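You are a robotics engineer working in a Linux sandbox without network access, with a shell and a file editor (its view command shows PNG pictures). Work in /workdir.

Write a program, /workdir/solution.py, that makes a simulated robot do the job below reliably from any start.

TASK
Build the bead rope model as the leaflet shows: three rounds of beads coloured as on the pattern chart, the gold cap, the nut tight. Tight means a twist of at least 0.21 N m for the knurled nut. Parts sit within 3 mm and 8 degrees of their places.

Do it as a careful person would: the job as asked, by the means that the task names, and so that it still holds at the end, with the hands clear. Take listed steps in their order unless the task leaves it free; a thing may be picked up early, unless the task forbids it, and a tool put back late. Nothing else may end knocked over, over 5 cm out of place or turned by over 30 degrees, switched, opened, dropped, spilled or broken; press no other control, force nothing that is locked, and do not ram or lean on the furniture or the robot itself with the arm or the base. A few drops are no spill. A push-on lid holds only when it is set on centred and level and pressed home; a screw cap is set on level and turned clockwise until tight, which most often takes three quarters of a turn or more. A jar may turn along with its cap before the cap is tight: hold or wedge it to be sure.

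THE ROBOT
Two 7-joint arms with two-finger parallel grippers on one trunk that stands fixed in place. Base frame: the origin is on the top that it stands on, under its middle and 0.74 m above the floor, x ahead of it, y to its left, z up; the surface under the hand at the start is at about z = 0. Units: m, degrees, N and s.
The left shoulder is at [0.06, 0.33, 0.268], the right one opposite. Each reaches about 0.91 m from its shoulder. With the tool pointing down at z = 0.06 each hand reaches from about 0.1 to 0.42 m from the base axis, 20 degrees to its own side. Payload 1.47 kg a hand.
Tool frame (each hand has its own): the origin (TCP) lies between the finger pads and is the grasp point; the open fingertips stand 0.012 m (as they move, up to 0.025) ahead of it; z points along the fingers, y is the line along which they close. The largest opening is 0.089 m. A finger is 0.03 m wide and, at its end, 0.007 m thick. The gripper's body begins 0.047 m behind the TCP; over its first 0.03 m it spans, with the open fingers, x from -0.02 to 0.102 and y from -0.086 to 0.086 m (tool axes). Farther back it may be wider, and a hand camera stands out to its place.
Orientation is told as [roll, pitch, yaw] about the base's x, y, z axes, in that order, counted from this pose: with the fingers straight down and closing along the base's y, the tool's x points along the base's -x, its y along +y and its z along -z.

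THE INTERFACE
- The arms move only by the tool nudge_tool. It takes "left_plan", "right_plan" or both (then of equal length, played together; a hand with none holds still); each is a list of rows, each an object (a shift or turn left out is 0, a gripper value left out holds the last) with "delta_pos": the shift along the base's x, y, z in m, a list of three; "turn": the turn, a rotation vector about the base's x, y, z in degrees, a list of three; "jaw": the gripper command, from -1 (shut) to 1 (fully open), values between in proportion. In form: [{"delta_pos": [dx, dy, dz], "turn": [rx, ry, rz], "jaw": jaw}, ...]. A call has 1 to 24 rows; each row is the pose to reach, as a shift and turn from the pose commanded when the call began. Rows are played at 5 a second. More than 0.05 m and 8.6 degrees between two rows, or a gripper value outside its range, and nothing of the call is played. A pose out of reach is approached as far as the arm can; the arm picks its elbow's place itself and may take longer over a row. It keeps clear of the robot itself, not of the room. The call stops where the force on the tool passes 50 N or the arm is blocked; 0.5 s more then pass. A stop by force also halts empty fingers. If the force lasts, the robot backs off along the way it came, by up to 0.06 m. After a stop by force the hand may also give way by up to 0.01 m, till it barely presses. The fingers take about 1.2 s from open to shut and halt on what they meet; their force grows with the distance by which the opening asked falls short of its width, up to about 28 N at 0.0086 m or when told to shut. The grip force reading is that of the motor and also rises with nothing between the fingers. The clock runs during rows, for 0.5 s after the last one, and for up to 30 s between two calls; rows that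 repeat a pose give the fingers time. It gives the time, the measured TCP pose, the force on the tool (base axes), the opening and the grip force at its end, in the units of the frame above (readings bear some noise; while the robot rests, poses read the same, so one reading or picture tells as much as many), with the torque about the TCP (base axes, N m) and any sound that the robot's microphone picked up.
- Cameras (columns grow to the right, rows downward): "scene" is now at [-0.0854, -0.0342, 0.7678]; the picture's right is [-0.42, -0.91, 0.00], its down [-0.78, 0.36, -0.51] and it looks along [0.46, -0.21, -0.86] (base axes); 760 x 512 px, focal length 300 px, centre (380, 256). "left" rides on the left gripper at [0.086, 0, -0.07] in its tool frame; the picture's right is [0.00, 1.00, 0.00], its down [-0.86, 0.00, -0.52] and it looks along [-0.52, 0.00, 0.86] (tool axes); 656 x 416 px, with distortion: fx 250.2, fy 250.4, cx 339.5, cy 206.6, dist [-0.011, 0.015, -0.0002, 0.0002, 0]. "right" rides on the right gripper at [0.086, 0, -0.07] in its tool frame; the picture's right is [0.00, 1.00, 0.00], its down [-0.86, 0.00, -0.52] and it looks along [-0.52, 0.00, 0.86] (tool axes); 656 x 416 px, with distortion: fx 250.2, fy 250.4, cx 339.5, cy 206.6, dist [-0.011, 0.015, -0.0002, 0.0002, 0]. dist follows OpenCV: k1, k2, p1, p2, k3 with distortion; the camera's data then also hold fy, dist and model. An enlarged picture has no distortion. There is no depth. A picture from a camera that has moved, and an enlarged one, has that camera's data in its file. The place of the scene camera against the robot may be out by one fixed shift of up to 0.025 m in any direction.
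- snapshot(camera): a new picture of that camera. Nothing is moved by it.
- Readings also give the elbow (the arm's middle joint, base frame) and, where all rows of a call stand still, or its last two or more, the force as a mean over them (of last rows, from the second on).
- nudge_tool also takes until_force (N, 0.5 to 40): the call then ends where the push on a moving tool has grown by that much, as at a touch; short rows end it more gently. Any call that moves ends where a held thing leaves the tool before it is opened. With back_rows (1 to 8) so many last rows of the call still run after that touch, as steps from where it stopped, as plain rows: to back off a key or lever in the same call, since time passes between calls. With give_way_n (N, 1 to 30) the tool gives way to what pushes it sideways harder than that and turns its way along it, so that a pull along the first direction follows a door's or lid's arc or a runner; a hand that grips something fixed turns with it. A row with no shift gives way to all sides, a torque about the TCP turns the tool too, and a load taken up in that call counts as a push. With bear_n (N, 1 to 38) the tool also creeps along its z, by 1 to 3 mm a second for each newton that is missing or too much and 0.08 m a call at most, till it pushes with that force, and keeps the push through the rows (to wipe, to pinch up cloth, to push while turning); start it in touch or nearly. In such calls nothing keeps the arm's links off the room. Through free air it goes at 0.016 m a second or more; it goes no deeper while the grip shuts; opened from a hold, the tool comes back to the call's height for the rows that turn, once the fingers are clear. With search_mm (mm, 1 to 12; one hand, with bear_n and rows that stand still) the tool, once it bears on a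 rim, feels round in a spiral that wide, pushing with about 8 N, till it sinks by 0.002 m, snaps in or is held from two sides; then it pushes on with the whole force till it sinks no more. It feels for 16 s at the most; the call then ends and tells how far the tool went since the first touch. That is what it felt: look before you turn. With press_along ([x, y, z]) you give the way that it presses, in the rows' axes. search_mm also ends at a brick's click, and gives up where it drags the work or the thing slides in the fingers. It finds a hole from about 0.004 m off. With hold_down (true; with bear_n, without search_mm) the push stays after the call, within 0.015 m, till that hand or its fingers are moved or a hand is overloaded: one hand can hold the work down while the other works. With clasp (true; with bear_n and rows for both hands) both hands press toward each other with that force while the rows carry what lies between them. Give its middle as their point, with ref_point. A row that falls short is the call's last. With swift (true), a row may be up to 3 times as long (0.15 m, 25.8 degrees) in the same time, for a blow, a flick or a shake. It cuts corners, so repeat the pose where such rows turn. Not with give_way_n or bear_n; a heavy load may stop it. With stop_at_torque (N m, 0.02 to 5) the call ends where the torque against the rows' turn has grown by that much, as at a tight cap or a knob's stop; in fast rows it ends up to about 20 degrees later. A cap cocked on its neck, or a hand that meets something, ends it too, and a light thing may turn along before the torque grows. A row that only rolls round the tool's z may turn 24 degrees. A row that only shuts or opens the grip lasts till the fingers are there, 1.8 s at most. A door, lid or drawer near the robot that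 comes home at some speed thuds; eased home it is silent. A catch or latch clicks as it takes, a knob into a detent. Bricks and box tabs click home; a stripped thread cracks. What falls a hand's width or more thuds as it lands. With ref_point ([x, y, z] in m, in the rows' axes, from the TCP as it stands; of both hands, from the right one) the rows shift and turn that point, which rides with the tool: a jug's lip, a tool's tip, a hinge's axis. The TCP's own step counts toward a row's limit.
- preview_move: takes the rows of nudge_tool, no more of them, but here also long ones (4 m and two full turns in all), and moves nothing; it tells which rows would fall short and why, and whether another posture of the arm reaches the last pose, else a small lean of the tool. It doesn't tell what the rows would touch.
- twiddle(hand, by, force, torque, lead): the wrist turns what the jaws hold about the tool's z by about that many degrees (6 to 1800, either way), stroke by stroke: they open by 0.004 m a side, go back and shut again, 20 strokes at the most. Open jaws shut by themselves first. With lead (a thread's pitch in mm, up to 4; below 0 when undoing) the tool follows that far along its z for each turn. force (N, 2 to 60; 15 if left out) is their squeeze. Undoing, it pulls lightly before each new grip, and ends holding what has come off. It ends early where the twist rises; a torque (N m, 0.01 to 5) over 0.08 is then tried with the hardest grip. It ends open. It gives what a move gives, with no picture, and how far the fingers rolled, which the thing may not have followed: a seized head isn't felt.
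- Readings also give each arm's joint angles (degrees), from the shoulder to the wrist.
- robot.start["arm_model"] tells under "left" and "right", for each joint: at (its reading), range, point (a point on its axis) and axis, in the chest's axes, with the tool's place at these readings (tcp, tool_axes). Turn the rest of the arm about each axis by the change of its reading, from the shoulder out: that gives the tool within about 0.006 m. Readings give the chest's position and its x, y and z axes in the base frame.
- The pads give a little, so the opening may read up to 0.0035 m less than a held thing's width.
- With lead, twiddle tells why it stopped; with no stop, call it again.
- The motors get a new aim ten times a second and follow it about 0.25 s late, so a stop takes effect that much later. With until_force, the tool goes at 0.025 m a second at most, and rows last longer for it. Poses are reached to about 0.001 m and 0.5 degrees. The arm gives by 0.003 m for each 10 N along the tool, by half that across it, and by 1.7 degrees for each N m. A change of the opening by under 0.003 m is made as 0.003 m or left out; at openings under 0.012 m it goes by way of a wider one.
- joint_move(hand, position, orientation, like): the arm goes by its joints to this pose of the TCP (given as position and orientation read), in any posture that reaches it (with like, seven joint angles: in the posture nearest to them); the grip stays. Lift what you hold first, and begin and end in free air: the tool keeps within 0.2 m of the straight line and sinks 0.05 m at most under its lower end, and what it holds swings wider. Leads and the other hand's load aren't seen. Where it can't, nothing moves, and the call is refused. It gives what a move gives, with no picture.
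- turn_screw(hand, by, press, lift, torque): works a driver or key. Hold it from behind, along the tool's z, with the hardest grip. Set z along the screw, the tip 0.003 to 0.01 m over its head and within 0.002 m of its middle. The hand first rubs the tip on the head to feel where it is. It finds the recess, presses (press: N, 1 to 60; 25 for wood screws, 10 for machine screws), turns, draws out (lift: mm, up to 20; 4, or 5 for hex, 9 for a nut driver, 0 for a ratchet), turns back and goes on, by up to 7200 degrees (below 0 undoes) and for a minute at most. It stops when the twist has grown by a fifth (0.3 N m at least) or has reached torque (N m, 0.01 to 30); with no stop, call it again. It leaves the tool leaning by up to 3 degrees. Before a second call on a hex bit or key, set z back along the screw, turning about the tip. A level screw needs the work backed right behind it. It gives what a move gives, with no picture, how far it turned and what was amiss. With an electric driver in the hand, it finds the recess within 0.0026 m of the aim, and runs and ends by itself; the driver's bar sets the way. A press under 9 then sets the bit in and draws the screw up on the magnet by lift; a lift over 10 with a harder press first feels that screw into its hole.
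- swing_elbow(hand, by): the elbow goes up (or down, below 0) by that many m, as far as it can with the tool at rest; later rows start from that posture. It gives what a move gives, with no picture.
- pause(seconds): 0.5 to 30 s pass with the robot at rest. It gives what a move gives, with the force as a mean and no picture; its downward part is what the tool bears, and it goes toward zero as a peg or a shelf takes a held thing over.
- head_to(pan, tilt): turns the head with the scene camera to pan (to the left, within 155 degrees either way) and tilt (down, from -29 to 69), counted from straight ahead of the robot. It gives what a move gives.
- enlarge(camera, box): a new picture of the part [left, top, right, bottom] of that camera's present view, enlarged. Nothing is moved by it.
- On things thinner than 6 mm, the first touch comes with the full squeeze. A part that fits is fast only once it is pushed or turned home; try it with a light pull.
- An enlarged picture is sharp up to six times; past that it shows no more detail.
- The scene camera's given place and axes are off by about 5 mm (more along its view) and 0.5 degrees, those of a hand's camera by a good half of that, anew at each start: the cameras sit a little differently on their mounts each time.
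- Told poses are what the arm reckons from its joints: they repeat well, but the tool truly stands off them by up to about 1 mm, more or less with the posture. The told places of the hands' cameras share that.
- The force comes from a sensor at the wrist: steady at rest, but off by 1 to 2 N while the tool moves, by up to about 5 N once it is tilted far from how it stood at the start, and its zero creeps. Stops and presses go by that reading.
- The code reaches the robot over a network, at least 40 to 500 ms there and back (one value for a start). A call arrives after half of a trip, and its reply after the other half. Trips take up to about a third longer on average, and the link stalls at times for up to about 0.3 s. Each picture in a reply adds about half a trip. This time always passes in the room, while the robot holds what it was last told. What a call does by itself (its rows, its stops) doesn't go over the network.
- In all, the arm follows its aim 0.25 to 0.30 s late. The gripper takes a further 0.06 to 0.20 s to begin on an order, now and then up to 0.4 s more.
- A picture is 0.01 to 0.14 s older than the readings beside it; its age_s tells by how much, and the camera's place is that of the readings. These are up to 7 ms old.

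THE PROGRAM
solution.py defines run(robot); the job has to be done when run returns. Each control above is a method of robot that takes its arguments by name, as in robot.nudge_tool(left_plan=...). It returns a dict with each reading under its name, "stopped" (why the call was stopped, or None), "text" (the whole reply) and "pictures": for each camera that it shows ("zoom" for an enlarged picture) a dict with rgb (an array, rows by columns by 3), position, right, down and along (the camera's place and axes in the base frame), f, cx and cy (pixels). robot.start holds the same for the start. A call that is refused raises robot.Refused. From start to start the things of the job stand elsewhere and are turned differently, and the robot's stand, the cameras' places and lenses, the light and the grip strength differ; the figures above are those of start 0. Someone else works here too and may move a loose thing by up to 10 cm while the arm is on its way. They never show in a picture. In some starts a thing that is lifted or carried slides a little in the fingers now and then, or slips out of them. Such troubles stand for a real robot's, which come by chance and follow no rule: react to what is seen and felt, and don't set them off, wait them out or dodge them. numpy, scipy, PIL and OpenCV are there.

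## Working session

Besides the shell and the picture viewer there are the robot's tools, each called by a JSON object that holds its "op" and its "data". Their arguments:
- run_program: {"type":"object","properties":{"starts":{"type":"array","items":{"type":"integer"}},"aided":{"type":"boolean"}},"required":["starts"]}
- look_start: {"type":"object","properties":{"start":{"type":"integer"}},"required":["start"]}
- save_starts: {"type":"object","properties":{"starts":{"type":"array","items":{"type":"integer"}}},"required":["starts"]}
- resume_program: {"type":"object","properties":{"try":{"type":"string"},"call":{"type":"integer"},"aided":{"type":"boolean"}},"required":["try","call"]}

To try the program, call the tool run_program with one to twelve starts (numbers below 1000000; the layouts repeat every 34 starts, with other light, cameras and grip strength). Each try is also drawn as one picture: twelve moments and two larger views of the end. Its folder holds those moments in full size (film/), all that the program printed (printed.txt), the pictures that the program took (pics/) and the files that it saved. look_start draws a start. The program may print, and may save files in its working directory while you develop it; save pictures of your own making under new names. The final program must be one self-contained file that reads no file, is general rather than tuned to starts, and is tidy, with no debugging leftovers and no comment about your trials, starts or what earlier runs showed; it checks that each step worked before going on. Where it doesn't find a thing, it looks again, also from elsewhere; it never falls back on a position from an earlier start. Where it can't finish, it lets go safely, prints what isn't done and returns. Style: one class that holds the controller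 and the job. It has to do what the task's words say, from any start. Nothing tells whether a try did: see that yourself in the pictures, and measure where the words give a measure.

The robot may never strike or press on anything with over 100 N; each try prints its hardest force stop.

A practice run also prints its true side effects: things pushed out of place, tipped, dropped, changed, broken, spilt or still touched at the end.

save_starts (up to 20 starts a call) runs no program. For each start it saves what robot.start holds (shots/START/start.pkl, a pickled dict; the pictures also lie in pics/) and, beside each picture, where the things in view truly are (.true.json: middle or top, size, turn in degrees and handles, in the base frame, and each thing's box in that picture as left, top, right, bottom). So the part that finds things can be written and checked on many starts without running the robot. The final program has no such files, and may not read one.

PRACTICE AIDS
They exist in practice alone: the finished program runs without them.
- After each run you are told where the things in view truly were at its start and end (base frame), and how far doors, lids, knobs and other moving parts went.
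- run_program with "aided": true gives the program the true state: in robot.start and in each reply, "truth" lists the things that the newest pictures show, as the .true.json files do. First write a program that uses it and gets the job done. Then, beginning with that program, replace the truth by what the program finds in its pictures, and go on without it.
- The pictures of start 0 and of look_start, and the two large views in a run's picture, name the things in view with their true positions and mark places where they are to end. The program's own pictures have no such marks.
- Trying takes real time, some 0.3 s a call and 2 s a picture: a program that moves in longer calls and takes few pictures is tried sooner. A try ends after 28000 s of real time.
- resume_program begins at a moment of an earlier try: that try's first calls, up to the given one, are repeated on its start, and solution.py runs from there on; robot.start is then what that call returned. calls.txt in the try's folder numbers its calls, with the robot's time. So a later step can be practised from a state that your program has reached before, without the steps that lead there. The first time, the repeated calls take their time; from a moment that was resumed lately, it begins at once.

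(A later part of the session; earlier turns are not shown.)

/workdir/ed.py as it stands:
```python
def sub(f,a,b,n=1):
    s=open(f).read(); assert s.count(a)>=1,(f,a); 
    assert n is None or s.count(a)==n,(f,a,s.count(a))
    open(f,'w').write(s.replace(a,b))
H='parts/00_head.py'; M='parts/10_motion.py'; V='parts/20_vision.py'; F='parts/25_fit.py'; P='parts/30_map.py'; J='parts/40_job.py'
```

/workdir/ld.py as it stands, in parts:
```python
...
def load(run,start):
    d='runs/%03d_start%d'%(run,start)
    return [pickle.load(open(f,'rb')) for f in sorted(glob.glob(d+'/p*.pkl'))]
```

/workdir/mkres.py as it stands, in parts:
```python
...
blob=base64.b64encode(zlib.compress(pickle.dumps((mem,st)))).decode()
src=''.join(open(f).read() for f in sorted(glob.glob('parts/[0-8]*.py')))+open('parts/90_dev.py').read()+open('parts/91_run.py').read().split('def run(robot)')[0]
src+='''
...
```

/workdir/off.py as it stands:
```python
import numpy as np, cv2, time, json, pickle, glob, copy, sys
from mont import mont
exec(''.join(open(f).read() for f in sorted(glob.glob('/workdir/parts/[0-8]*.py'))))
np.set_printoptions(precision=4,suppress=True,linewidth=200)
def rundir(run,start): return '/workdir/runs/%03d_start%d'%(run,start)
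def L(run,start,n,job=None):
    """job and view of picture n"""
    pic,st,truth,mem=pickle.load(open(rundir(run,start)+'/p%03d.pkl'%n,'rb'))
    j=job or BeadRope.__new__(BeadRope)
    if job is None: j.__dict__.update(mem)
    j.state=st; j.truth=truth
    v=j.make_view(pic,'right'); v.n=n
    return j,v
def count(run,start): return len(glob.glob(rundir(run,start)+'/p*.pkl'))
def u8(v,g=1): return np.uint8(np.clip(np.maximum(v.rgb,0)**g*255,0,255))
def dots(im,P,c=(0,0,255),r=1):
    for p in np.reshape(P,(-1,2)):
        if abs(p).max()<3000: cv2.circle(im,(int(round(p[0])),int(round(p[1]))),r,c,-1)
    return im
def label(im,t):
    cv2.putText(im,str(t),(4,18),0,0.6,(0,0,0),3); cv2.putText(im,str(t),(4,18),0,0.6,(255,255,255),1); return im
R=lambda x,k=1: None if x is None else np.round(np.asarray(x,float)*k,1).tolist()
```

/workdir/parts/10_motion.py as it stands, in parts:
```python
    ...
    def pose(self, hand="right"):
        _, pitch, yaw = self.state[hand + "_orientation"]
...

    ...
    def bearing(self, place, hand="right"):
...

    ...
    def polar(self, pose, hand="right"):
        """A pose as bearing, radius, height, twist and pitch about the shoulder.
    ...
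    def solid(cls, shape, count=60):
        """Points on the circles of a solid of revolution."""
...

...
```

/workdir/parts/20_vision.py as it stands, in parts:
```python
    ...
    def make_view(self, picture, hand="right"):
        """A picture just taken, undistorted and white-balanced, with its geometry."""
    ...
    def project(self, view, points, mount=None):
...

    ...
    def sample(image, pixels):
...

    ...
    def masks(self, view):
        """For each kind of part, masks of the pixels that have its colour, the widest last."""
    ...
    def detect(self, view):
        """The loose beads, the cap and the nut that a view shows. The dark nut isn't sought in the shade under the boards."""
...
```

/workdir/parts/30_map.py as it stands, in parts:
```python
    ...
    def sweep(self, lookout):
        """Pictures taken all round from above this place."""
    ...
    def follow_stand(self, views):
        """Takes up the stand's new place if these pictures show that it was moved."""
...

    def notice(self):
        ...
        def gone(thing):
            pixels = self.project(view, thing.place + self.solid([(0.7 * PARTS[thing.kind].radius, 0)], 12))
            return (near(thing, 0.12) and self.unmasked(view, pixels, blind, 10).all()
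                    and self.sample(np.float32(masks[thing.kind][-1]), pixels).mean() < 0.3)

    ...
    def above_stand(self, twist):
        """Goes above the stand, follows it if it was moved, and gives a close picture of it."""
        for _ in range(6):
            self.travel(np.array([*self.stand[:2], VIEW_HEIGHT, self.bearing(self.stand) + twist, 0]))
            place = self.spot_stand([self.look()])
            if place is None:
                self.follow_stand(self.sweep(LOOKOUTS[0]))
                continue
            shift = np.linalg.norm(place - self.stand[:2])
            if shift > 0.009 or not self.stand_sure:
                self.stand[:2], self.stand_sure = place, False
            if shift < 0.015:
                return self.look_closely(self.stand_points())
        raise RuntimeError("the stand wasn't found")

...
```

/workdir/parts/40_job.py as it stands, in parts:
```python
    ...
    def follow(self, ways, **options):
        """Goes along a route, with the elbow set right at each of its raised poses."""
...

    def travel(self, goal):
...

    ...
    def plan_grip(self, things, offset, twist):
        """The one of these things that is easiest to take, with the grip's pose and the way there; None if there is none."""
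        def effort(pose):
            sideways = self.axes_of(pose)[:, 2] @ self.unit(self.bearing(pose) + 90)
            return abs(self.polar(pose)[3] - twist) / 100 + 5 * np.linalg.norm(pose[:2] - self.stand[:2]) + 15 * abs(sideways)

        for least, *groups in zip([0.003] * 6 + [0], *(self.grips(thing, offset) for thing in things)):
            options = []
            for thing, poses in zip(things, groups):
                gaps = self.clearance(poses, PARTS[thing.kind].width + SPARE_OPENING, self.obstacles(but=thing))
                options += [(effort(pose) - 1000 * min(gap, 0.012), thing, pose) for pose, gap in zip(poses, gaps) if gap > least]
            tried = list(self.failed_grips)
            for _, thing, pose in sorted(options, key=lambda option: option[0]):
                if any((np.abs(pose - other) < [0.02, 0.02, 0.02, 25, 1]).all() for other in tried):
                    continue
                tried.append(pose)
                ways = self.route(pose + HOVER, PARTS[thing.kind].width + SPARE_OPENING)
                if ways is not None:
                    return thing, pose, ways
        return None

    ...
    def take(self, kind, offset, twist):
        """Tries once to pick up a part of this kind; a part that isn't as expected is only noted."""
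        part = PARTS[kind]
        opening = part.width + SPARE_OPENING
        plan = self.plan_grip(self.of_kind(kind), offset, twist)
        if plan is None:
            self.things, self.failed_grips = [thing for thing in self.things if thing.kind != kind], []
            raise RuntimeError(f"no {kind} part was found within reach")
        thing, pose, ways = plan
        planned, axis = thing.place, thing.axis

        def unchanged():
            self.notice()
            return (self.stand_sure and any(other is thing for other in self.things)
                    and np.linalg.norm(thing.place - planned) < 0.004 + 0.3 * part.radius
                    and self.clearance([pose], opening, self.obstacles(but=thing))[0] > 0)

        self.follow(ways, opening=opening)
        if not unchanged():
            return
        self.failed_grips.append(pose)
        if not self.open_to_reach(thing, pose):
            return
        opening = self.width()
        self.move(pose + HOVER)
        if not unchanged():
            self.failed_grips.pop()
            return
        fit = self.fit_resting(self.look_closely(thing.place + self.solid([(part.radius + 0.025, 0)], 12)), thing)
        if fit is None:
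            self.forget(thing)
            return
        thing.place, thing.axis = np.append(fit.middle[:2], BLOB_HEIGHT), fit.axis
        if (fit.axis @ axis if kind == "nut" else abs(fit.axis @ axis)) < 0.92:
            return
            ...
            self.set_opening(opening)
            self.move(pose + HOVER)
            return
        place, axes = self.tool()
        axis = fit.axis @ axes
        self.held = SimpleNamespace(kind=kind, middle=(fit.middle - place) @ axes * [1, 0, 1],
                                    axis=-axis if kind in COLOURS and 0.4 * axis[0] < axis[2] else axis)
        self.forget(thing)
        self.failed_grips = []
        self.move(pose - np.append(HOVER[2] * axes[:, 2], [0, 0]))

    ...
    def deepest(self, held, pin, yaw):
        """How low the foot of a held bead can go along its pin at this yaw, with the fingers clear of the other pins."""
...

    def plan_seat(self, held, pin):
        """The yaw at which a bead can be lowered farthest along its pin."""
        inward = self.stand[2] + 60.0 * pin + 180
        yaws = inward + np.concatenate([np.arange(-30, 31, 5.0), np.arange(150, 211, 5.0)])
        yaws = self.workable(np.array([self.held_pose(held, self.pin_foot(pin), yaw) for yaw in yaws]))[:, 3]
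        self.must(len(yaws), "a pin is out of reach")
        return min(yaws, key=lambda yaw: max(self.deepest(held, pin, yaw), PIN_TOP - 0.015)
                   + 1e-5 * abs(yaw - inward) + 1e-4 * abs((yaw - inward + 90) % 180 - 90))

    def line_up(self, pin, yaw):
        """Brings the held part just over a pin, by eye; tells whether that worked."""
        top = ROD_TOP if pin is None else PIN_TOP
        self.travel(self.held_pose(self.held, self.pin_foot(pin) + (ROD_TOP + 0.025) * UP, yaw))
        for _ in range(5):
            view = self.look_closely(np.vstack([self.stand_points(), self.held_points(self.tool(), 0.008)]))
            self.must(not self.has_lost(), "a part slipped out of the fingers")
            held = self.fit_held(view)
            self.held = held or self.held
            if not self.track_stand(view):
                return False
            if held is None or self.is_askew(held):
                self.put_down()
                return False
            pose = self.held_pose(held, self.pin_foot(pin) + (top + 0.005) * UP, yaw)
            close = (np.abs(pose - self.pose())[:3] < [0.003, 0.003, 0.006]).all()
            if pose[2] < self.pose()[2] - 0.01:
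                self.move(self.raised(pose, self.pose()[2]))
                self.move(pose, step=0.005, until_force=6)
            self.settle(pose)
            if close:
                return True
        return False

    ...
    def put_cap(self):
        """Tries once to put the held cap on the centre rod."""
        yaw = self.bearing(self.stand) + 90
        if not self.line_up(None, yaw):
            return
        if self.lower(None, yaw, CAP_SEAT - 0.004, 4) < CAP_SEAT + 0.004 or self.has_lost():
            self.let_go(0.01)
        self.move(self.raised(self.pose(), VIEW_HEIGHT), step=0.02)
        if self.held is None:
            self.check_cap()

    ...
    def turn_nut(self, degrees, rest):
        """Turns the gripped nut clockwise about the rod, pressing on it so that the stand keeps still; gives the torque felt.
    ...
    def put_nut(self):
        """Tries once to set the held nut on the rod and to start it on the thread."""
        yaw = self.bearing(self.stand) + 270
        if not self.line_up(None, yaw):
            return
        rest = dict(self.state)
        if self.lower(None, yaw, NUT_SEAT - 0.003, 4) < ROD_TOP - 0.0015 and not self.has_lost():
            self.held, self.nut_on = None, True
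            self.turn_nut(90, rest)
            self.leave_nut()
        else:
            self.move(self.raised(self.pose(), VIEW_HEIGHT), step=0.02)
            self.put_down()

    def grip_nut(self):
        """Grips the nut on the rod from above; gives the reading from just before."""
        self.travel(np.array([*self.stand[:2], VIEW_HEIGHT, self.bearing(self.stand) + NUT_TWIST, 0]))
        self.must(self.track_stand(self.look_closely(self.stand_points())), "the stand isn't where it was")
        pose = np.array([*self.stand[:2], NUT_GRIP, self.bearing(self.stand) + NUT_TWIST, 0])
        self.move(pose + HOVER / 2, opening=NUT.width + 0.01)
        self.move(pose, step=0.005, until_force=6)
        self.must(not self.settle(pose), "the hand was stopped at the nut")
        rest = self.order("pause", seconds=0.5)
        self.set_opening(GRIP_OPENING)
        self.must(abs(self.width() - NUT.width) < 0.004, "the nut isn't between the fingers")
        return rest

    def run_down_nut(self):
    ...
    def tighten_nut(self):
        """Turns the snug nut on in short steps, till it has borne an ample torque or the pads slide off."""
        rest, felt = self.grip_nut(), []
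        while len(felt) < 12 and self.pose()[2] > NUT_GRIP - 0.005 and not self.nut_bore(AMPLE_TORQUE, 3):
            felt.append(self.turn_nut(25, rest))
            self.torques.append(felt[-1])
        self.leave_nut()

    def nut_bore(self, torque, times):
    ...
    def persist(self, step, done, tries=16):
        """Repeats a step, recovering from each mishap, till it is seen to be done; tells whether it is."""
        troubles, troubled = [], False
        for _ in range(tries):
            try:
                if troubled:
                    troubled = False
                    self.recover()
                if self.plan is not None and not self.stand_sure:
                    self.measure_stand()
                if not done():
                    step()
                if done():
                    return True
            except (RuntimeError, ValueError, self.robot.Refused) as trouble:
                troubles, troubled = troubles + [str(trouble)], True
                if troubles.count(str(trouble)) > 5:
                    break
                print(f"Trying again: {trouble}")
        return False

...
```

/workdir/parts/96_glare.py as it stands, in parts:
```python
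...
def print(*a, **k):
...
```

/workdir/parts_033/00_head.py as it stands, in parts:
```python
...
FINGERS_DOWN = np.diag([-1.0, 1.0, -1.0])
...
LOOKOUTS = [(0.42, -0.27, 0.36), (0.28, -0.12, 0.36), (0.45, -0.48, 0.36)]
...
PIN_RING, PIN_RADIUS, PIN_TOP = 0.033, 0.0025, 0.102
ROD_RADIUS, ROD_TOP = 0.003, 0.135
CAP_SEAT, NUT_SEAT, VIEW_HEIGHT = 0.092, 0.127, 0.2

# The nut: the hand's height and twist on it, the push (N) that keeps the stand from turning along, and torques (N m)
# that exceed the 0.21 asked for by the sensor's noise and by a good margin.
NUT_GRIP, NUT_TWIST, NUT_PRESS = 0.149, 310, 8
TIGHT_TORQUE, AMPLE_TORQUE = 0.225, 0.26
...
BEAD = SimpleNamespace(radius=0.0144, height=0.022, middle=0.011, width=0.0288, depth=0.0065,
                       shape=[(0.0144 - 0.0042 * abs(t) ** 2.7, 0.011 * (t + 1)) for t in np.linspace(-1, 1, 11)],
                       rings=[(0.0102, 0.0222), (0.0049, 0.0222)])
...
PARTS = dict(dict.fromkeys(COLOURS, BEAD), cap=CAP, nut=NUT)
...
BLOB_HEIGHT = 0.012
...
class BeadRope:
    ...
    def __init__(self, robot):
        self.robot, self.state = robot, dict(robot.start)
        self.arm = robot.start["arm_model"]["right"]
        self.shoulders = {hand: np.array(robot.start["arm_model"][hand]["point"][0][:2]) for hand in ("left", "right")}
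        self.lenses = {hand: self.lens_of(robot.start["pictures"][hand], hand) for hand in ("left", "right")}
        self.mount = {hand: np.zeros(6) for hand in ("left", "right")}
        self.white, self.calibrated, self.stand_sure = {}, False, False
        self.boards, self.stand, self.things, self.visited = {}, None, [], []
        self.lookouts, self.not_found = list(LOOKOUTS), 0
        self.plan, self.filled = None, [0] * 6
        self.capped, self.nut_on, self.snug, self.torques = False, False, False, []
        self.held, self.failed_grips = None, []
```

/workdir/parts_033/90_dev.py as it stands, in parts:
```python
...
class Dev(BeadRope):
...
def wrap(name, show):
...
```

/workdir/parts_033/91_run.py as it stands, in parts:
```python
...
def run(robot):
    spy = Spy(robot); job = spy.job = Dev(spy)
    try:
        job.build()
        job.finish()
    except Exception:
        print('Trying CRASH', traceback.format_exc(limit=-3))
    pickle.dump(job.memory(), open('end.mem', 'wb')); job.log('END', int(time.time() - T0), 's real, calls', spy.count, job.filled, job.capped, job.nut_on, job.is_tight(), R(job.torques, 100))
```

```bash
cd /workdir; cp final_034.py solution.py; cat runs/035_start22/log.txt | cut -c1-150
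```

```text
  58.0 17 20 31.5 [-2.8, 0.3] [0.1, -0.2, 0.0] [0.1, -0.2, 0.0]
  62.3 19 30 41.3 [1.2, 0.3] [0.1, 0.0, 0.1] [0.1, 0.0, 0.1]
  66.7 21 40 51.1 [1.2, 0.3] [-0.1, -0.0, 0.0] [-0.1, -0.0, 0.0]
  71.3 23 50 61.2 [1.2, 0.3] [-0.1, 0.1, -0.0] [-0.1, 0.1, -0.0]
  75.6 25 60 71.5 [1.2, 0.3] [-0.0, 0.1, -0.0] [-0.0, 0.1, 0.0]
  80.0 27 70 81.6 [1.2, 0.3] [0.2, 0.0, -0.0] [0.2, 0.0, -0.0]
  84.4 29 80 91.3 [1.2, 0.3] [-0.0, -0.1, -0.1] [-0.0, -0.1, -0.1]
  88.7 31 90 101.2 [1.2, 0.3] [0.0, 0.1, 0.0] [0.0, 0.1, 0.0]
  93.1 33 100 111.4 [1.2, 0.3] [0.2, -0.1, 0.2] [0.2, -0.1, 0.2]
  97.5 35 110 121.3 [1.2, 0.3] [-0.1, 0.1, -0.0] [-0.1, 0.1, -0.0]
 102.1 37 120 131.6 [1.2, 0.3] [-0.1, 0.0, -0.0] [-0.1, 0.0, -0.0]
 106.4 39 130 141.1 [1.2, 0.3] [0.0, -0.1, 0.0] [0.0, -0.1, 0.1]
 110.8 41 140 151.3 [1.2, 0.3] [-0.1, 0.1, 0.0] [-0.1, 0.1, 0.0]
 115.3 43 150 161.2 [1.2, 0.3] [-0.4, -0.1, -0.1] [-0.4, -0.1, -0.1]
 119.7 45 160 171.3 [1.2, 0.3] [-0.3, 0.0, 0.0] [-0.3, 0.1, 0.0]
 124.0 47 170 -178.3 [1.2, 0.3] [-0.3, 0.1, 0.1] [-0.3, 0.1, 0.1]
 128.4 49 180 -168.5 [1.2, 0.3] [-0.1, 0.0, 0.0] [-0.1, 0.0, 0.0]
 132.8 51 190 -158.6 [1.2, 0.3] [-0.2, 0.1, -0.1] [-0.2, 0.1, -0.1]
 137.1 53 200 -148.7 [1.2, 0.3] [0.2, -0.1, -0.0] [0.2, -0.1, -0.0]
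 141.5 55 210 -138.7 [1.2, 0.3] [-0.1, -0.1, -0.1] [-0.1, -0.1, -0.1]
 145.8 57 220 -128.7 [1.2, 0.3] [-0.1, -0.0, -0.1] [-0.1, -0.0, -0.1]
 150.2 59 230 -118.5 [1.2, 0.3] [-0.0, -0.1, -0.0] [-0.0, -0.1, -0.0]
 154.6 61 240 -108.9 [1.2, 0.3] [-0.0, -0.2, 0.1] [-0.0, -0.2, 0.1]
 158.9 63 250 -98.7 [1.2, 0.3] [0.1, 0.2, 0.1] [0.1, 0.2, 0.1]
 163.3 65 260 -88.6 [1.2, 0.3] [-0.1, 0.0, 0.1] [-0.1, 0.0, 0.0]
 167.7 67 270 -78.8 [-2.8, 0.3] [0.1, -0.1, -0.0] [0.1, -0.0, -0.0]
 172.0 69 280 -68.4 [1.2, 0.3] [0.2, 0.2, -0.0] [0.2, 0.2, -0.0]
 176.4 71 290 -58.5 [-2.8, 0.3] [-0.1, -0.1, -0.0] [-0.1, -0.1, -0.0]
 180.8 73 300 -48.9 [1.2, 0.3] [0.1, -0.1, -0.1] [0.1, -0.1, -0.1]
 185.1 75 310 -38.8 [1.2, 0.3] [0.2, 0.0, 0.0] [0.2, 0.0, 0.0]
 189.5 77 320 -28.7 [1.2, 0.3] [0.2, -0.0, -0.1] [0.2, -0.0, -0.1]
 193.9 79 330 -18.7 [-2.8, 0.3] [-0.0, -0.0, -0.1] [-0.0, -0.0, -0.1]
```

```bash
cd /workdir; cat mont.py; rm -f v/a.png; python3 - <<'E'
from off import *
ims=[]
for n in (50,52,54,56,58,60):
    j,v=L(35,22,n); ims.append(cv2.resize(label(u8(v),n),(492,312)))
from PIL import Image
Image.fromarray(np.vstack([np.hstack(ims[:3]),np.hstack(ims[3:])])).save('v/a.png')
E
```

```text
import sys
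from PIL import Image
def mont(files,out,cols=2,scale=1.0):
    ims=[Image.open(f).convert('RGB') if isinstance(f,str) else Image.fromarray(f) for f in files]
    ims=[i.resize((int(i.width*scale),int(i.height*scale)),Image.LANCZOS) for i in ims]
    w=max(i.width for i in ims);h=max(i.height for i in ims)
    rows=(len(ims)+cols-1)//cols
    M=Image.new('RGB',(w*cols,h*rows))
    for k,i in enumerate(ims): M.paste(i,((k%cols)*w,(k//cols)*h))
    M.save(out)
if __name__=='__main__':
    mont(sys.argv[4:],sys.argv[1],int(sys.argv[2]),float(sys.argv[3]))
```

View /workdir/v/a.png

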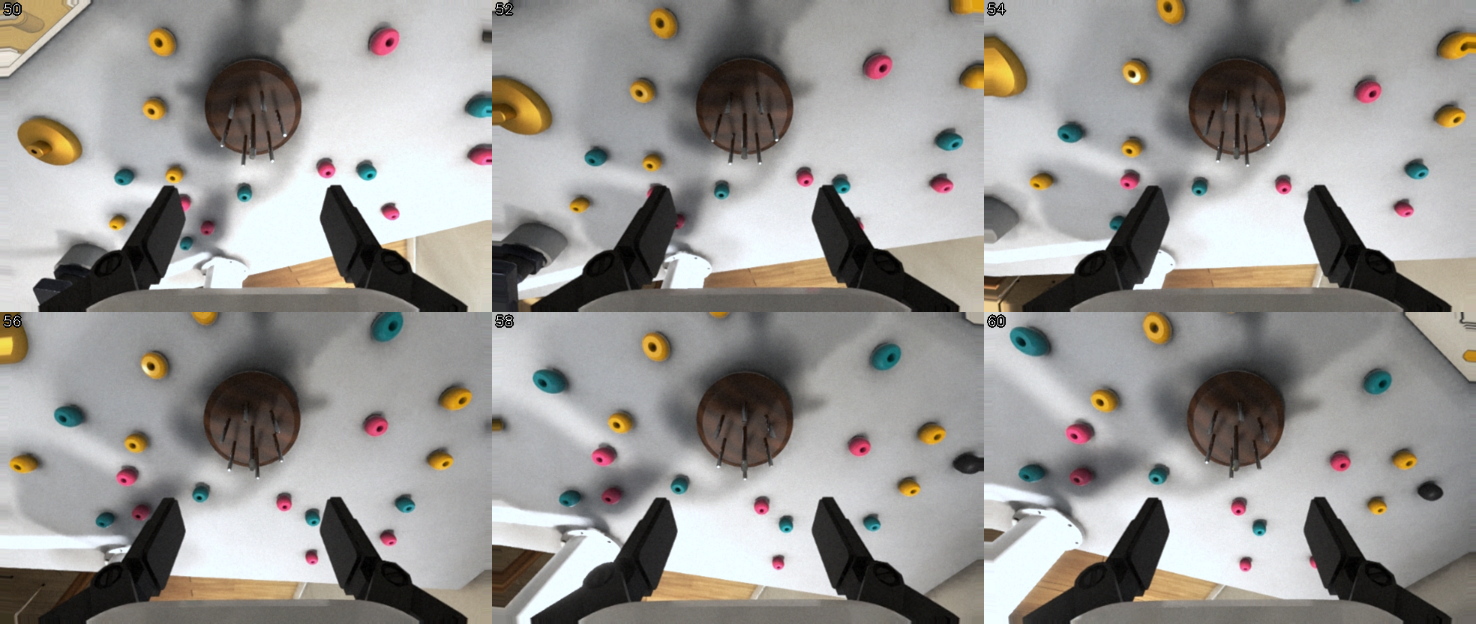

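```bash
cd /workdir; cat > t49.py <<'E'
from off import *
from PIL import Image
def png_view(j,path):
    pic=json.load(open(path+'.json')); pic['rgb']=np.array(Image.open(path+'.png').convert('RGB'))
    pic['position']=np.array(pic['position'])
    lens=j.lenses['right']; F=Rotation.from_matrix(np.array([pic[k] for k in('right','down','along')]).T).as_matrix()
    A=F@lens.axes.T; p=pic['position']-A@lens.place
    j.state=dict(j.state,right_position=p,right_orientation=Rotation.from_matrix(A@FINGERS_DOWN).as_euler('xyz',degrees=True),right_gripper_width=0.044)
    return j.make_view(pic)
if __name__=='__main__':
    j,_=L(35,22,60)
    for n in ('095','124','152'):
        v=png_view(j,'runs/034_start22/pics/%s_right'%n)
        m=np.float32(j.masks(v)['teal'][-1]); P=np.array([0.344,-0.284,BLOB_HEIGHT])
        print(n,[round(float(j.sample(m,j.project(v,P+j.solid([(r*BEAD.radius,0)],12))).mean()),2) for r in (0.5,0.7,0.8,0.9,1.0)],[R(s.place,1e3) for s in j.detect(v) if s.kind=='teal'])
    c=j.project(v,P).astype(int); s=np.s_[c[1]-25:c[1]+25,c[0]-25:c[0]+25]
    Image.fromarray(np.hstack([u8(v)[s],np.uint8(255*np.dstack([m]*3)[s])])).resize((800,400),0).save('v/a.png')
E
rm -f v/a.png; python3 t49.py
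```

```text
095 [0.0, 0.18, 0.39, 0.35, 0.25] [[152.9, -212.2, 12.0], [472.8, -466.1, 12.0]]
124 [0.0, 0.18, 0.32, 0.23, 0.18] [[153.0, -212.6, 12.0], [472.7, -465.8, 12.0]]
152 [0.0, 0.09, 0.29, 0.32, 0.29] [[153.6, -212.3, 12.0], [472.9, -465.3, 12.0]]
```

View /workdir/v/a.png

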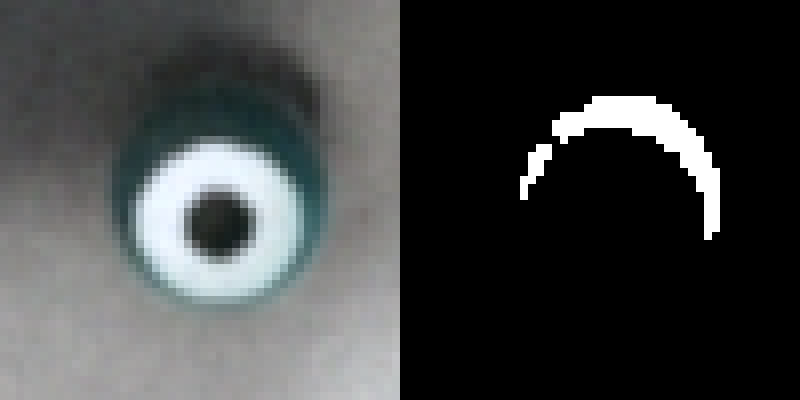

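```bash
cd /workdir; cat > e34.py <<'E'
from ed import *
sub(H,"NUT_GRIP, NUT_TWIST, NUT_PRESS = 0.149, 310, 8","NUT_GRIP, NUT_TWISTS, NUT_PRESS = 0.149, np.array([310, 285, 260]), 8")
sub(H,"""# The nut: the hand's height and twist on it, the push (N) that keeps the stand from turning along, and torques (N m)
""","""# The nut: the hand's height and twists on it, the push (N) that keeps the stand from turning along, and torques (N m)
""")
sub(H,"self.held, self.failed_grips = None, []","self.held, self.grip_marks, self.tried_yaws = None, [], []")
sub(P,"self.solid([(0.7 * PARTS[thing.kind].radius, 0)], 12))","self.solid([(0.8 * PARTS[thing.kind].radius, 0)], 12))")
sub(P,"pixels).mean() < 0.3)","pixels).mean() < 0.2)")
sub(P,"""                self.follow_stand(self.sweep(LOOKOUTS[0]))
                continue
""","""                self.follow_stand(self.sweep(LOOKOUTS[0]))
                twist += 50 * np.sign(175 - twist)
                continue
""")
sub(J,"""            tried = list(self.failed_grips)
""","""            marks = list(self.grip_marks)
""")
sub(J,"""                if any((np.abs(pose - other) < [0.02, 0.02, 0.02, 25, 1]).all() for other in tried):
                    continue
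                tried.append(pose)
""","""                if sum((np.abs(pose - other) < [0.02, 0.02, 0.02, 25, 1]).all() for other in marks) > 1:
                    continue
                marks += [pose, pose]
""")
sub(J,'''        """Tries once to pick up a part of this kind; a part that isn't as expected is only noted."""
''','''        """Tries once to pick up a part of this kind; a part that isn't as expected is only noted.

        A grip gets a mark when the hand sets out for it and another when it is tried; two marks rule it out.
        """
''')
sub(J,"self.things, self.failed_grips = [","self.things, self.grip_marks = [")
sub(J,"""        self.follow(ways, opening=opening)
        if not unchanged():
            return
        self.failed_grips.append(pose)
""","""        self.grip_marks.append(pose)
        self.follow(ways, opening=opening)
        if not unchanged():
            return
        self.grip_marks.append(pose)
""")
sub(J,"self.failed_grips.pop()","self.grip_marks.pop()")
sub(J,"self.failed_grips = []","self.grip_marks = []")
sub(J,'''    def plan_seat(self, held, pin):
''','''    def next_yaw(self, yaws):
        """The first of these yaws over the stand that hasn't had its two tries in the present step."""
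        tries = (np.abs((np.subtract.outer(yaws, self.tried_yaws) + 180) % 360 - 180) < 12).sum(1)
        return yaws[np.argmin(tries // 2)]

    def plan_seat(self, held, pin):
''')
sub(J,"""        return min(yaws, key=lambda yaw: max(self.deepest(held, pin, yaw), PIN_TOP - 0.015)
                   + 1e-5 * abs(yaw - inward) + 1e-4 * abs((yaw - inward + 90) % 180 - 90))
""","""        return self.next_yaw(sorted(yaws, key=lambda yaw: max(self.deepest(held, pin, yaw), PIN_TOP - 0.015)
                                    + 1e-5 * abs(yaw - inward) + 1e-4 * abs((yaw - inward + 90) % 180 - 90)))
""")
sub(J,"""        top = ROD_TOP if pin is None else PIN_TOP
""","""        top = ROD_TOP if pin is None else PIN_TOP
        self.tried_yaws.append(yaw)
""")
sub(J,"yaw = self.bearing(self.stand) + 90\n","yaw = self.next_yaw(self.bearing(self.stand) + np.array([90, 130, 170]))\n")
sub(J,"yaw = self.bearing(self.stand) + 270\n","yaw = self.next_yaw(self.bearing(self.stand) + np.array([270, 235, 200]))\n")
sub(J,"""        self.travel(np.array([*self.stand[:2], VIEW_HEIGHT, self.bearing(self.stand) + NUT_TWIST, 0]))
""","""        yaw = self.next_yaw(self.bearing(self.stand) + NUT_TWISTS)
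        self.tried_yaws.append(yaw)
        self.travel(np.array([*self.stand[:2], VIEW_HEIGHT, yaw, 0]))
""")
sub(J,"NUT_GRIP, self.bearing(self.stand) + NUT_TWIST, 0])","NUT_GRIP, yaw, 0])")
sub(J,""""the nut isn't between the fingers")
""",""""the nut isn't between the fingers")
        self.tried_yaws = []
""")
sub(J,"""        rest, felt = self.grip_nut(), []
        while len(felt) < 12 and self.pose()[2] > NUT_GRIP - 0.005 and not self.nut_bore(AMPLE_TORQUE, 3):
            felt.append(self.turn_nut(25, rest))
            self.torques.append(felt[-1])
""","""        rest = self.grip_nut()
        for _ in range(int(self.polar(self.pose())[3] - 5) // 25):
            if self.pose()[2] < NUT_GRIP - 0.005 or self.nut_bore(AMPLE_TORQUE, 3):
                break
            self.torques.append(self.turn_nut(25, rest))
""")
sub(J,"troubles, troubled = [], False","troubles, troubled, self.tried_yaws = [], False, []")
E
python3 e34.py; grep -n "failed_grips\|NUT_TWIST\b" parts/*.py; ./mk.sh final; python3 chk.py; cat parts/93_drop.py | tail -25
```

```text
1632 solution.py
unused def __init__
max len 130 []
[(1599, '                print(f"Trying again: {trouble}")'), (1626, '        print("Not done: " + ", ".join(missing) if missing else "The bead rope model is built and its nut is tight.")')]
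        super().fetch(kind, pin)
        if self.dropped is None: self.dropped = set(); self.rng = np.random.default_rng(int(self.stand[0] * 1e6))
        key = kind if pin is None else sum(self.filled)
        if self.held is None or self.is_askew(self.held) or key in self.dropped or key not in (3, 13, 'nut'): return
        self.dropped.add(key)
        balls = self.obstacles()
        for _ in range(100):
            spot = self.pin_foot(None) + self.rng.uniform(0.085, 0.12) * self.unit(self.rng.uniform(0, 360))
            if self.clearance([np.array([spot[0], spot[1], 0.03, 0, 0])], 0.089, self.room_balls())[0] < 0.02: continue
            if min([1] + [np.linalg.norm(t.place[:2] - spot[:2]) for t in self.things]) < 0.05 or self.polar_radius(spot) > 0.58: continue
            pose = np.array([spot[0], spot[1], 0.19, self.bearing(spot) + self.rng.uniform(30, 120), self.rng.uniform(5, 25)])
            if len(self.workable(pose[None])) and self.clearance([pose], 0.05, balls)[0] > 0.02 and self.route(pose, 0.05) is not None: break
        else: return
        self.travel(pose)
        self.set_opening(0.05); self.move(pose * [1, 1, 1, 1, 0]) if 0 else None; self.set_opening(GRIP_OPENING)
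        self.go(pose * [1, 1, 1, 1, 0])
        raise RuntimeError('TEST DROP %s %s' % (kind, key))
def run(robot):
    spy = Spy(robot); job = spy.job = Drop(spy)
    try:
        job.build()
        job.finish()
    except Exception:
        print('Trying CRASH', traceback.format_exc(limit=-3))
    pickle.dump(job.memory(), open('end.mem', 'wb')); job.log('END', int(time.time() - T0), 's real, calls', spy.count, job.filled, job.capped, job.nut_on, job.is_tight(), R(job.torques, 100))
```

```bash
cd /workdir; python3 - <<'E'
s=open('parts/91_run.py').read()
extra='''
wrap('line_up', lambda s, r, pin, yaw: (r, pin, R(yaw - s.bearing(s.stand))))
class Blind(Dev):
    first, blind = None, False
    def line_up(self, pin, yaw):
        key = self.held.kind if pin is None else sum(self.filled)
        self.first = self.first or {}
        first = self.first.setdefault(key, yaw)
        self.blind = key in (2, 9, 17, 'cap', 'nut') and abs((yaw - first + 180) % 360 - 180) < 12
        try: return super().line_up(pin, yaw)
        finally: self.blind = False
    def grip_nut(self):
        twist = self.next_yaw(self.bearing(self.stand) + NUT_TWISTS) - self.bearing(self.stand)
        self.blind = twist > (270 if int(self.stand[0] * 100) % 2 else 300)
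        try: return super().grip_nut()
        finally: self.blind = False
    def track_stand(self, view):
        if self.blind:
            self.stand_sure = False
            return False
        return super().track_stand(view)
'''
s=s.replace("def run(robot):",extra+"def run(robot):").replace("job = spy.job = Dev(spy)","job = spy.job = Blind(spy)")
open('parts/97_blind.py','w').write(s)
E
./mk.sh 97_blind.py
```

```text
1743 solution.py
```

{"op": "run_program", "data": {"starts": [22,103,105,107,109], "aided": true}}

```text
start 22: the program ran to its end; ended at 1136 s after 1002 calls; force stops 0; side effects: none; picture: runs/036_start22/film.png
truly, at the start (base frame, m): pin stand middle [0.497, -0.242, 0.068], turned -58.0 degrees; pink model bead middle [0.565, -0.624, 0.011], turned -7.0 degrees; yellow model bead middle [0.696, -0.482, 0.011], turned -88.0 degrees; teal model bead middle [0.688, -0.251, 0.011], turned -63.0 degrees; pink model bead middle [0.276, -0.181, 0.011], turned -162.0 degrees; yellow model bead middle [0.172, -0.064, 0.011], turned 26.0 degrees; teal model bead middle [0.469, -0.466, 0.011], turned -142.0 degrees; teal model bead middle [0.623, -0.545, 0.011], turned -98.0 degrees; pink model bead middle [0.403, -0.578, 0.011], turned 108.0 degrees; yellow model bead middle [0.45, -0.11, 0.011], turned 89.0 degrees; teal model bead middle [0.152, -0.211, 0.011], turned 164.0 degrees; pink model bead middle [0.223, -0.243, 0.011], turned 133.0 degrees; yellow model bead middle [0.538, -0.11, 0.011], turned 38.0 degrees; yellow model bead middle [0.734, -0.389, 0.011], turned 120.0 degrees; teal model bead middle [0.344, -0.284, 0.011], turned -44.0 degrees; pink model bead middle [0.635, -0.358, 0.011],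 turned -176.0 degrees
truly, at the end (base frame, m): pin stand middle [0.497, -0.242, 0.068], turned -58.0 degrees; pink model bead middle [0.513, -0.214, 0.081], turned 34.0 degrees; yellow model bead middle [0.514, -0.27, 0.081], turned -30.0 degrees; teal model bead middle [0.481, -0.272, 0.037], turned -52.0 degrees; pink model bead middle [0.464, -0.244, 0.059], turned -156.0 degrees; yellow model bead middle [0.48, -0.214, 0.081], turned -30.0 degrees; teal model bead middle [0.515, -0.271, 0.059], turned -80.0 degrees; teal model bead middle [0.464, -0.244, 0.081], turned -62.0 degrees; yellow model bead middle [0.529, -0.241, 0.037], turned 90.0 degrees; pink model bead middle [0.481, -0.272, 0.081], turned -37.0 degrees; yellow model bead middle [0.464, -0.244, 0.037], turned 13.0 degrees; yellow model bead middle [0.481, -0.272, 0.059], turned 162.0 degrees; teal model bead middle [0.513, -0.213, 0.037], turned -36.0 degrees; pink model bead middle [0.479, -0.215, 0.037], turned -156.0 degrees; yellow model bead middle [0.512, -0.212, 0.059], turned -15.0 degrees; teal model bead middle [0.479, -0.215, 0.059], turned 14.0 degrees
Trying again: the stand isn't where it was
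Trying again: the stand isn't where it was
Trying again: the stand isn't where it was
Trying again: the stand isn't where it was
Trying again: the stand isn't where it was
Not done: the nut tight
1136.3 END 579 s real, calls 1002 [3, 3, 3, 3, 3, 3] True True False []

start 103: the program ran to its end; ended at 1267 s after 1059 calls; force stops 0; side effects: none; picture: runs/036_start103/film.png
truly, at the start (base frame, m): pin stand middle [0.428, -0.128, 0.068], turned -47.0 degrees; pink model bead middle [0.346, -0.518, 0.011], turned 155.0 degrees; yellow model bead middle [0.61, -0.285, 0.011], turned -57.0 degrees; teal model bead middle [0.515, -0.369, 0.011], turned -50.0 degrees; pink model bead middle [0.131, -0.204, 0.011], turned -134.0 degrees; yellow model bead middle [0.297, 0.055, 0.011], turned 169.0 degrees; teal model bead middle [0.552, -0.335, 0.011], turned 162.0 degrees; teal model bead middle [0.342, -0.226, 0.011], turned -140.0 degrees; pink model bead middle [0.67, -0.486, 0.011], turned 1.0 degrees; yellow model bead middle [0.262, -0.348, 0.011], turned 21.0 degrees; teal model bead middle [0.277, -0.251, 0.011], turned -119.0 degrees; pink model bead middle [0.46, -0.317, 0.011], turned 5.0 degrees; yellow model bead middle [0.37, -0.461, 0.011], turned -176.0 degrees; yellow model bead middle [0.507, -0.524, 0.011], turned 31.0 degrees; teal model bead middle [0.382, 0.02, 0.011], turned -167.0 degrees; pink model bead middle [0.539, -0.166, 0.011], turned 167.0 degrees
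truly, at the end (base frame, m): pin stand middle [0.428, -0.128, 0.068], turned -47.0 degrees; pink model bead middle [0.397, -0.135, 0.059], turned -155.0 degrees; yellow model bead middle [0.46, -0.121, 0.037], turned -11.0 degrees; teal model bead middle [0.397, -0.136, 0.081], turned -29.0 degrees; pink model bead middle [0.419, -0.159, 0.081], turned 170.0 degrees; yellow model bead middle [0.396, -0.135, 0.037], turned 134.0 degrees; teal model bead middle [0.406, -0.103, 0.059], turned -150.0 degrees; teal model bead middle [0.419, -0.159, 0.037], turned -136.0 degrees; pink model bead middle [0.438, -0.096, 0.081], turned 50.0 degrees; yellow model bead middle [0.405, -0.103, 0.081], turned 160.0 degrees; pink model bead middle [0.406, -0.103, 0.037], turned 51.0 degrees; yellow model bead middle [0.437, -0.096, 0.059], turned -116.0 degrees; teal model bead middle [0.437, -0.096, 0.037], turned -161.0 degrees; pink model bead middle [0.45, -0.152, 0.037], turned -159.0 degrees; yellow model bead middle [0.419, -0.159, 0.059], turned 86.0 degrees; gold end cap middle [0.429, -0.128, 0.109], turned -106.0 degrees
Trying again: the stand isn't where it was
Trying again: the stand isn't where it was
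Trying again: the stand isn't where it was
Trying again: the stand isn't where it was
Trying again: the stand isn't where it was
Not done: the nut tight
1267.3 END 870 s real, calls 1059 [3, 3, 3, 3, 3, 3] True True False []

start 105: the program ran to its end; ended at 1130 s after 1044 calls; force stops 0; side effects: none; picture: runs/036_start105/film.png
truly, at the start (base frame, m): pin stand middle [0.391, -0.193, 0.068], turned -130.0 degrees; pink model bead middle [0.536, -0.608, 0.011], turned 179.0 degrees; yellow model bead middle [0.344, -0.311, 0.011], turned -127.0 degrees; teal model bead middle [0.467, -0.464, 0.011], turned -17.0 degrees; pink model bead middle [0.214, -0.154, 0.011], turned 135.0 degrees; yellow model bead middle [0.168, -0.223, 0.011], turned 157.0 degrees; teal model bead middle [0.497, -0.293, 0.011], turned -131.0 degrees; teal model bead middle [0.384, -0.572, 0.011], turned 64.0 degrees; pink model bead middle [0.647, -0.491, 0.011], turned -167.0 degrees; yellow model bead middle [0.435, -0.321, 0.011], turned -172.0 degrees; teal model bead middle [0.193, -0.339, 0.011], turned 119.0 degrees; pink model bead middle [0.271, -0.098, 0.011], turned 20.0 degrees; yellow model bead middle [0.477, -0.382, 0.011], turned -143.0 degrees; yellow model bead middle [0.396, -0.432, 0.011], turned 160.0 degrees; teal model bead middle [0.206, 0.024, 0.011], turned -131.0 degrees; pink model bead middle [0.555, -0.453, 0.011], turned 66.0 degrees
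truly, at the end (base frame, m): pin stand middle [0.391, -0.193, 0.068], turned -130.0 degrees; pink model bead middle [0.37, -0.219, 0.081], turned -113.0 degrees; yellow model bead middle [0.359, -0.187, 0.037], turned -89.0 degrees; teal model bead middle [0.38, -0.163, 0.059], turned 46.0 degrees; pink model bead middle [0.36, -0.187, 0.059], turned 129.0 degrees; yellow model bead middle [0.379, -0.162, 0.081], turned 133.0 degrees; teal model bead middle [0.412, -0.168, 0.037], turned -109.0 degrees; teal model bead middle [0.358, -0.187, 0.081], turned 151.0 degrees; pink model bead middle [0.413, -0.168, 0.081], turned -150.0 degrees; yellow model bead middle [0.423, -0.199, 0.037], turned -118.0 degrees; pink model bead middle [0.381, -0.162, 0.037], turned 1.0 degrees; yellow model bead middle [0.37, -0.219, 0.059], turned -162.0 degrees; yellow model bead middle [0.412, -0.168, 0.059], turned -160.0 degrees; pink model bead middle [0.423, -0.199, 0.059], turned 97.0 degrees; teal model bead middle [0.37, -0.219, 0.037], turned 108.0 degrees; pink model bead middle [0.402, -0.224, 0.037], turned -64.0 degrees
Trying again: the stand isn't where it was
Trying again: the stand isn't where it was
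Trying again: the stand isn't where it was
Trying again: the stand isn't where it was
Trying again: the stand isn't where it was
Not done: the nut tight
1130.0 END 600 s real, calls 1044 [3, 3, 3, 3, 3, 3] True True False []

start 107: the program ran to its end; ended at 1279 s after 1021 calls; force stops 0; side effects: none; picture: runs/036_start107/film.png
truly, at the start (base frame, m): pin stand middle [0.488, -0.264, 0.068], turned -62.0 degrees; pink model bead middle [0.46, -0.496, 0.011], turned 138.0 degrees; yellow model bead middle [0.673, -0.536, 0.011], turned 163.0 degrees; teal model bead middle [0.655, -0.301, 0.011], turned -53.0 degrees; pink model bead middle [0.419, -0.127, 0.011], turned 28.0 degrees; yellow model bead middle [0.296, -0.218, 0.011], turned 141.0 degrees; teal model bead middle [0.55, -0.398, 0.011], turned 14.0 degrees; teal model bead middle [0.602, -0.482, 0.011], turned 51.0 degrees; pink model bead middle [0.385, -0.363, 0.011], turned 89.0 degrees; yellow model bead middle [0.148, 0.085, 0.011], turned 7.0 degrees; teal model bead middle [0.259, 0.096, 0.011], turned 135.0 degrees; pink model bead middle [0.309, -0.424, 0.011], turned -104.0 degrees; yellow model bead middle [0.522, -0.471, 0.011], turned -80.0 degrees; yellow model bead middle [0.608, -0.35, 0.011], turned 65.0 degrees; teal model bead middle [0.302, -0.297, 0.011], turned 55.0 degrees; pink model bead middle [0.338, -0.102, 0.011], turned -63.0 degrees
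truly, at the end (base frame, m): pin stand middle [0.488, -0.264, 0.068], turned -62.0 degrees; pink model bead middle [0.506, -0.237, 0.081], turned 170.0 degrees; yellow model bead middle [0.503, -0.293, 0.081], turned -86.0 degrees; teal model bead middle [0.47, -0.292, 0.037], turned -23.0 degrees; pink model bead middle [0.473, -0.235, 0.037], turned 1.0 degrees; yellow model bead middle [0.505, -0.236, 0.059], turned 139.0 degrees; teal model bead middle [0.505, -0.236, 0.037], turned 34.0 degrees; teal model bead middle [0.455, -0.264, 0.081], turned 86.0 degrees; pink model bead middle [0.504, -0.292, 0.037], turned 128.0 degrees; yellow model bead middle [0.473, -0.235, 0.081], turned -63.0 degrees; pink model bead middle [0.521, -0.266, 0.059], turned -77.0 degrees; yellow model bead middle [0.456, -0.263, 0.037], turned -53.0 degrees; yellow model bead middle [0.521, -0.265, 0.037], turned 91.0 degrees; teal model bead middle [0.504, -0.292, 0.059], turned 76.0 degrees; pink model bead middle [0.456, -0.263, 0.059], turned -84.0 degrees; yellow model bead middle [0.471, -0.292, 0.059], turned -160.0 degrees
Trying again: the stand isn't where it was
Trying again: the stand isn't where it was
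Trying again: the stand isn't where it was
Trying again: the stand isn't where it was
Trying again: the stand isn't where it was
Not done: the nut tight
1279.1 END 869 s real, calls 1021 [3, 3, 3, 3, 3, 3] True True False []

start 109: the program ran to its end; ended at 1127 s after 996 calls; force stops 0; side effects: none; picture: runs/036_start109/film.png
truly, at the start (base frame, m): pin stand middle [0.459, -0.252, 0.068], turned -46.0 degrees; pink model bead middle [0.442, -0.48, 0.011], turned -101.0 degrees; yellow model bead middle [0.69, -0.467, 0.011], turned -159.0 degrees; teal model bead middle [0.557, -0.414, 0.011], turned 154.0 degrees; pink model bead middle [0.53, -0.174, 0.011], turned -41.0 degrees; yellow model bead middle [0.244, 0.093, 0.011], turned 116.0 degrees; teal model bead middle [0.651, -0.396, 0.011], turned -69.0 degrees; teal model bead middle [0.491, -0.403, 0.011], turned 73.0 degrees; pink model bead middle [0.592, -0.202, 0.011], turned 81.0 degrees; yellow model bead middle [0.273, 0.031, 0.011], turned 110.0 degrees; teal model bead middle [0.374, -0.189, 0.011], turned -60.0 degrees; pink model bead middle [0.222, -0.295, 0.011], turned 112.0 degrees; yellow model bead middle [0.287, -0.225, 0.011], turned 108.0 degrees; yellow model bead middle [0.53, -0.346, 0.011], turned -51.0 degrees; teal model bead middle [0.356, -0.354, 0.011], turned -127.0 degrees; pink model bead middle [0.579, -0.299, 0.011], turned 108.0 degrees
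truly, at the end (base frame, m): pin stand middle [0.459, -0.252, 0.068], turned -46.0 degrees; pink model bead middle [0.468, -0.22, 0.081], turned -59.0 degrees; yellow model bead middle [0.449, -0.284, 0.059], turned -130.0 degrees; teal model bead middle [0.482, -0.277, 0.059], turned -163.0 degrees; pink model bead middle [0.491, -0.244, 0.059], turned -62.0 degrees; yellow model bead middle [0.436, -0.228, 0.081], turned 66.0 degrees; teal model bead middle [0.491, -0.244, 0.081], turned -50.0 degrees; teal model bead middle [0.468, -0.22, 0.037], turned 104.0 degrees; pink model bead middle [0.436, -0.228, 0.037], turned 94.0 degrees; teal model bead middle [0.437, -0.228, 0.059], turned -76.0 degrees; yellow model bead middle [0.427, -0.26, 0.037], turned 54.0 degrees; yellow model bead middle [0.49, -0.245, 0.037], turned -18.0 degrees; teal model bead middle [0.449, -0.284, 0.037], turned -87.0 degrees; pink model bead middle [0.482, -0.276, 0.037], turned 122.0 degrees; yellow model bead middle [0.468, -0.22, 0.059], turned 77.0 degrees; teal model bead middle [0.427, -0.259, 0.081], turned -85.0 degrees
Trying again: the stand isn't where it was
Trying again: the stand isn't where it was
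Trying again: the stand isn't where it was
Trying again: the stand isn't where it was
Trying again: the stand isn't where it was
Not done: the nut tight
1126.7 END 594 s real, calls 996 [3, 3, 3, 3, 3, 3] True True False []
```

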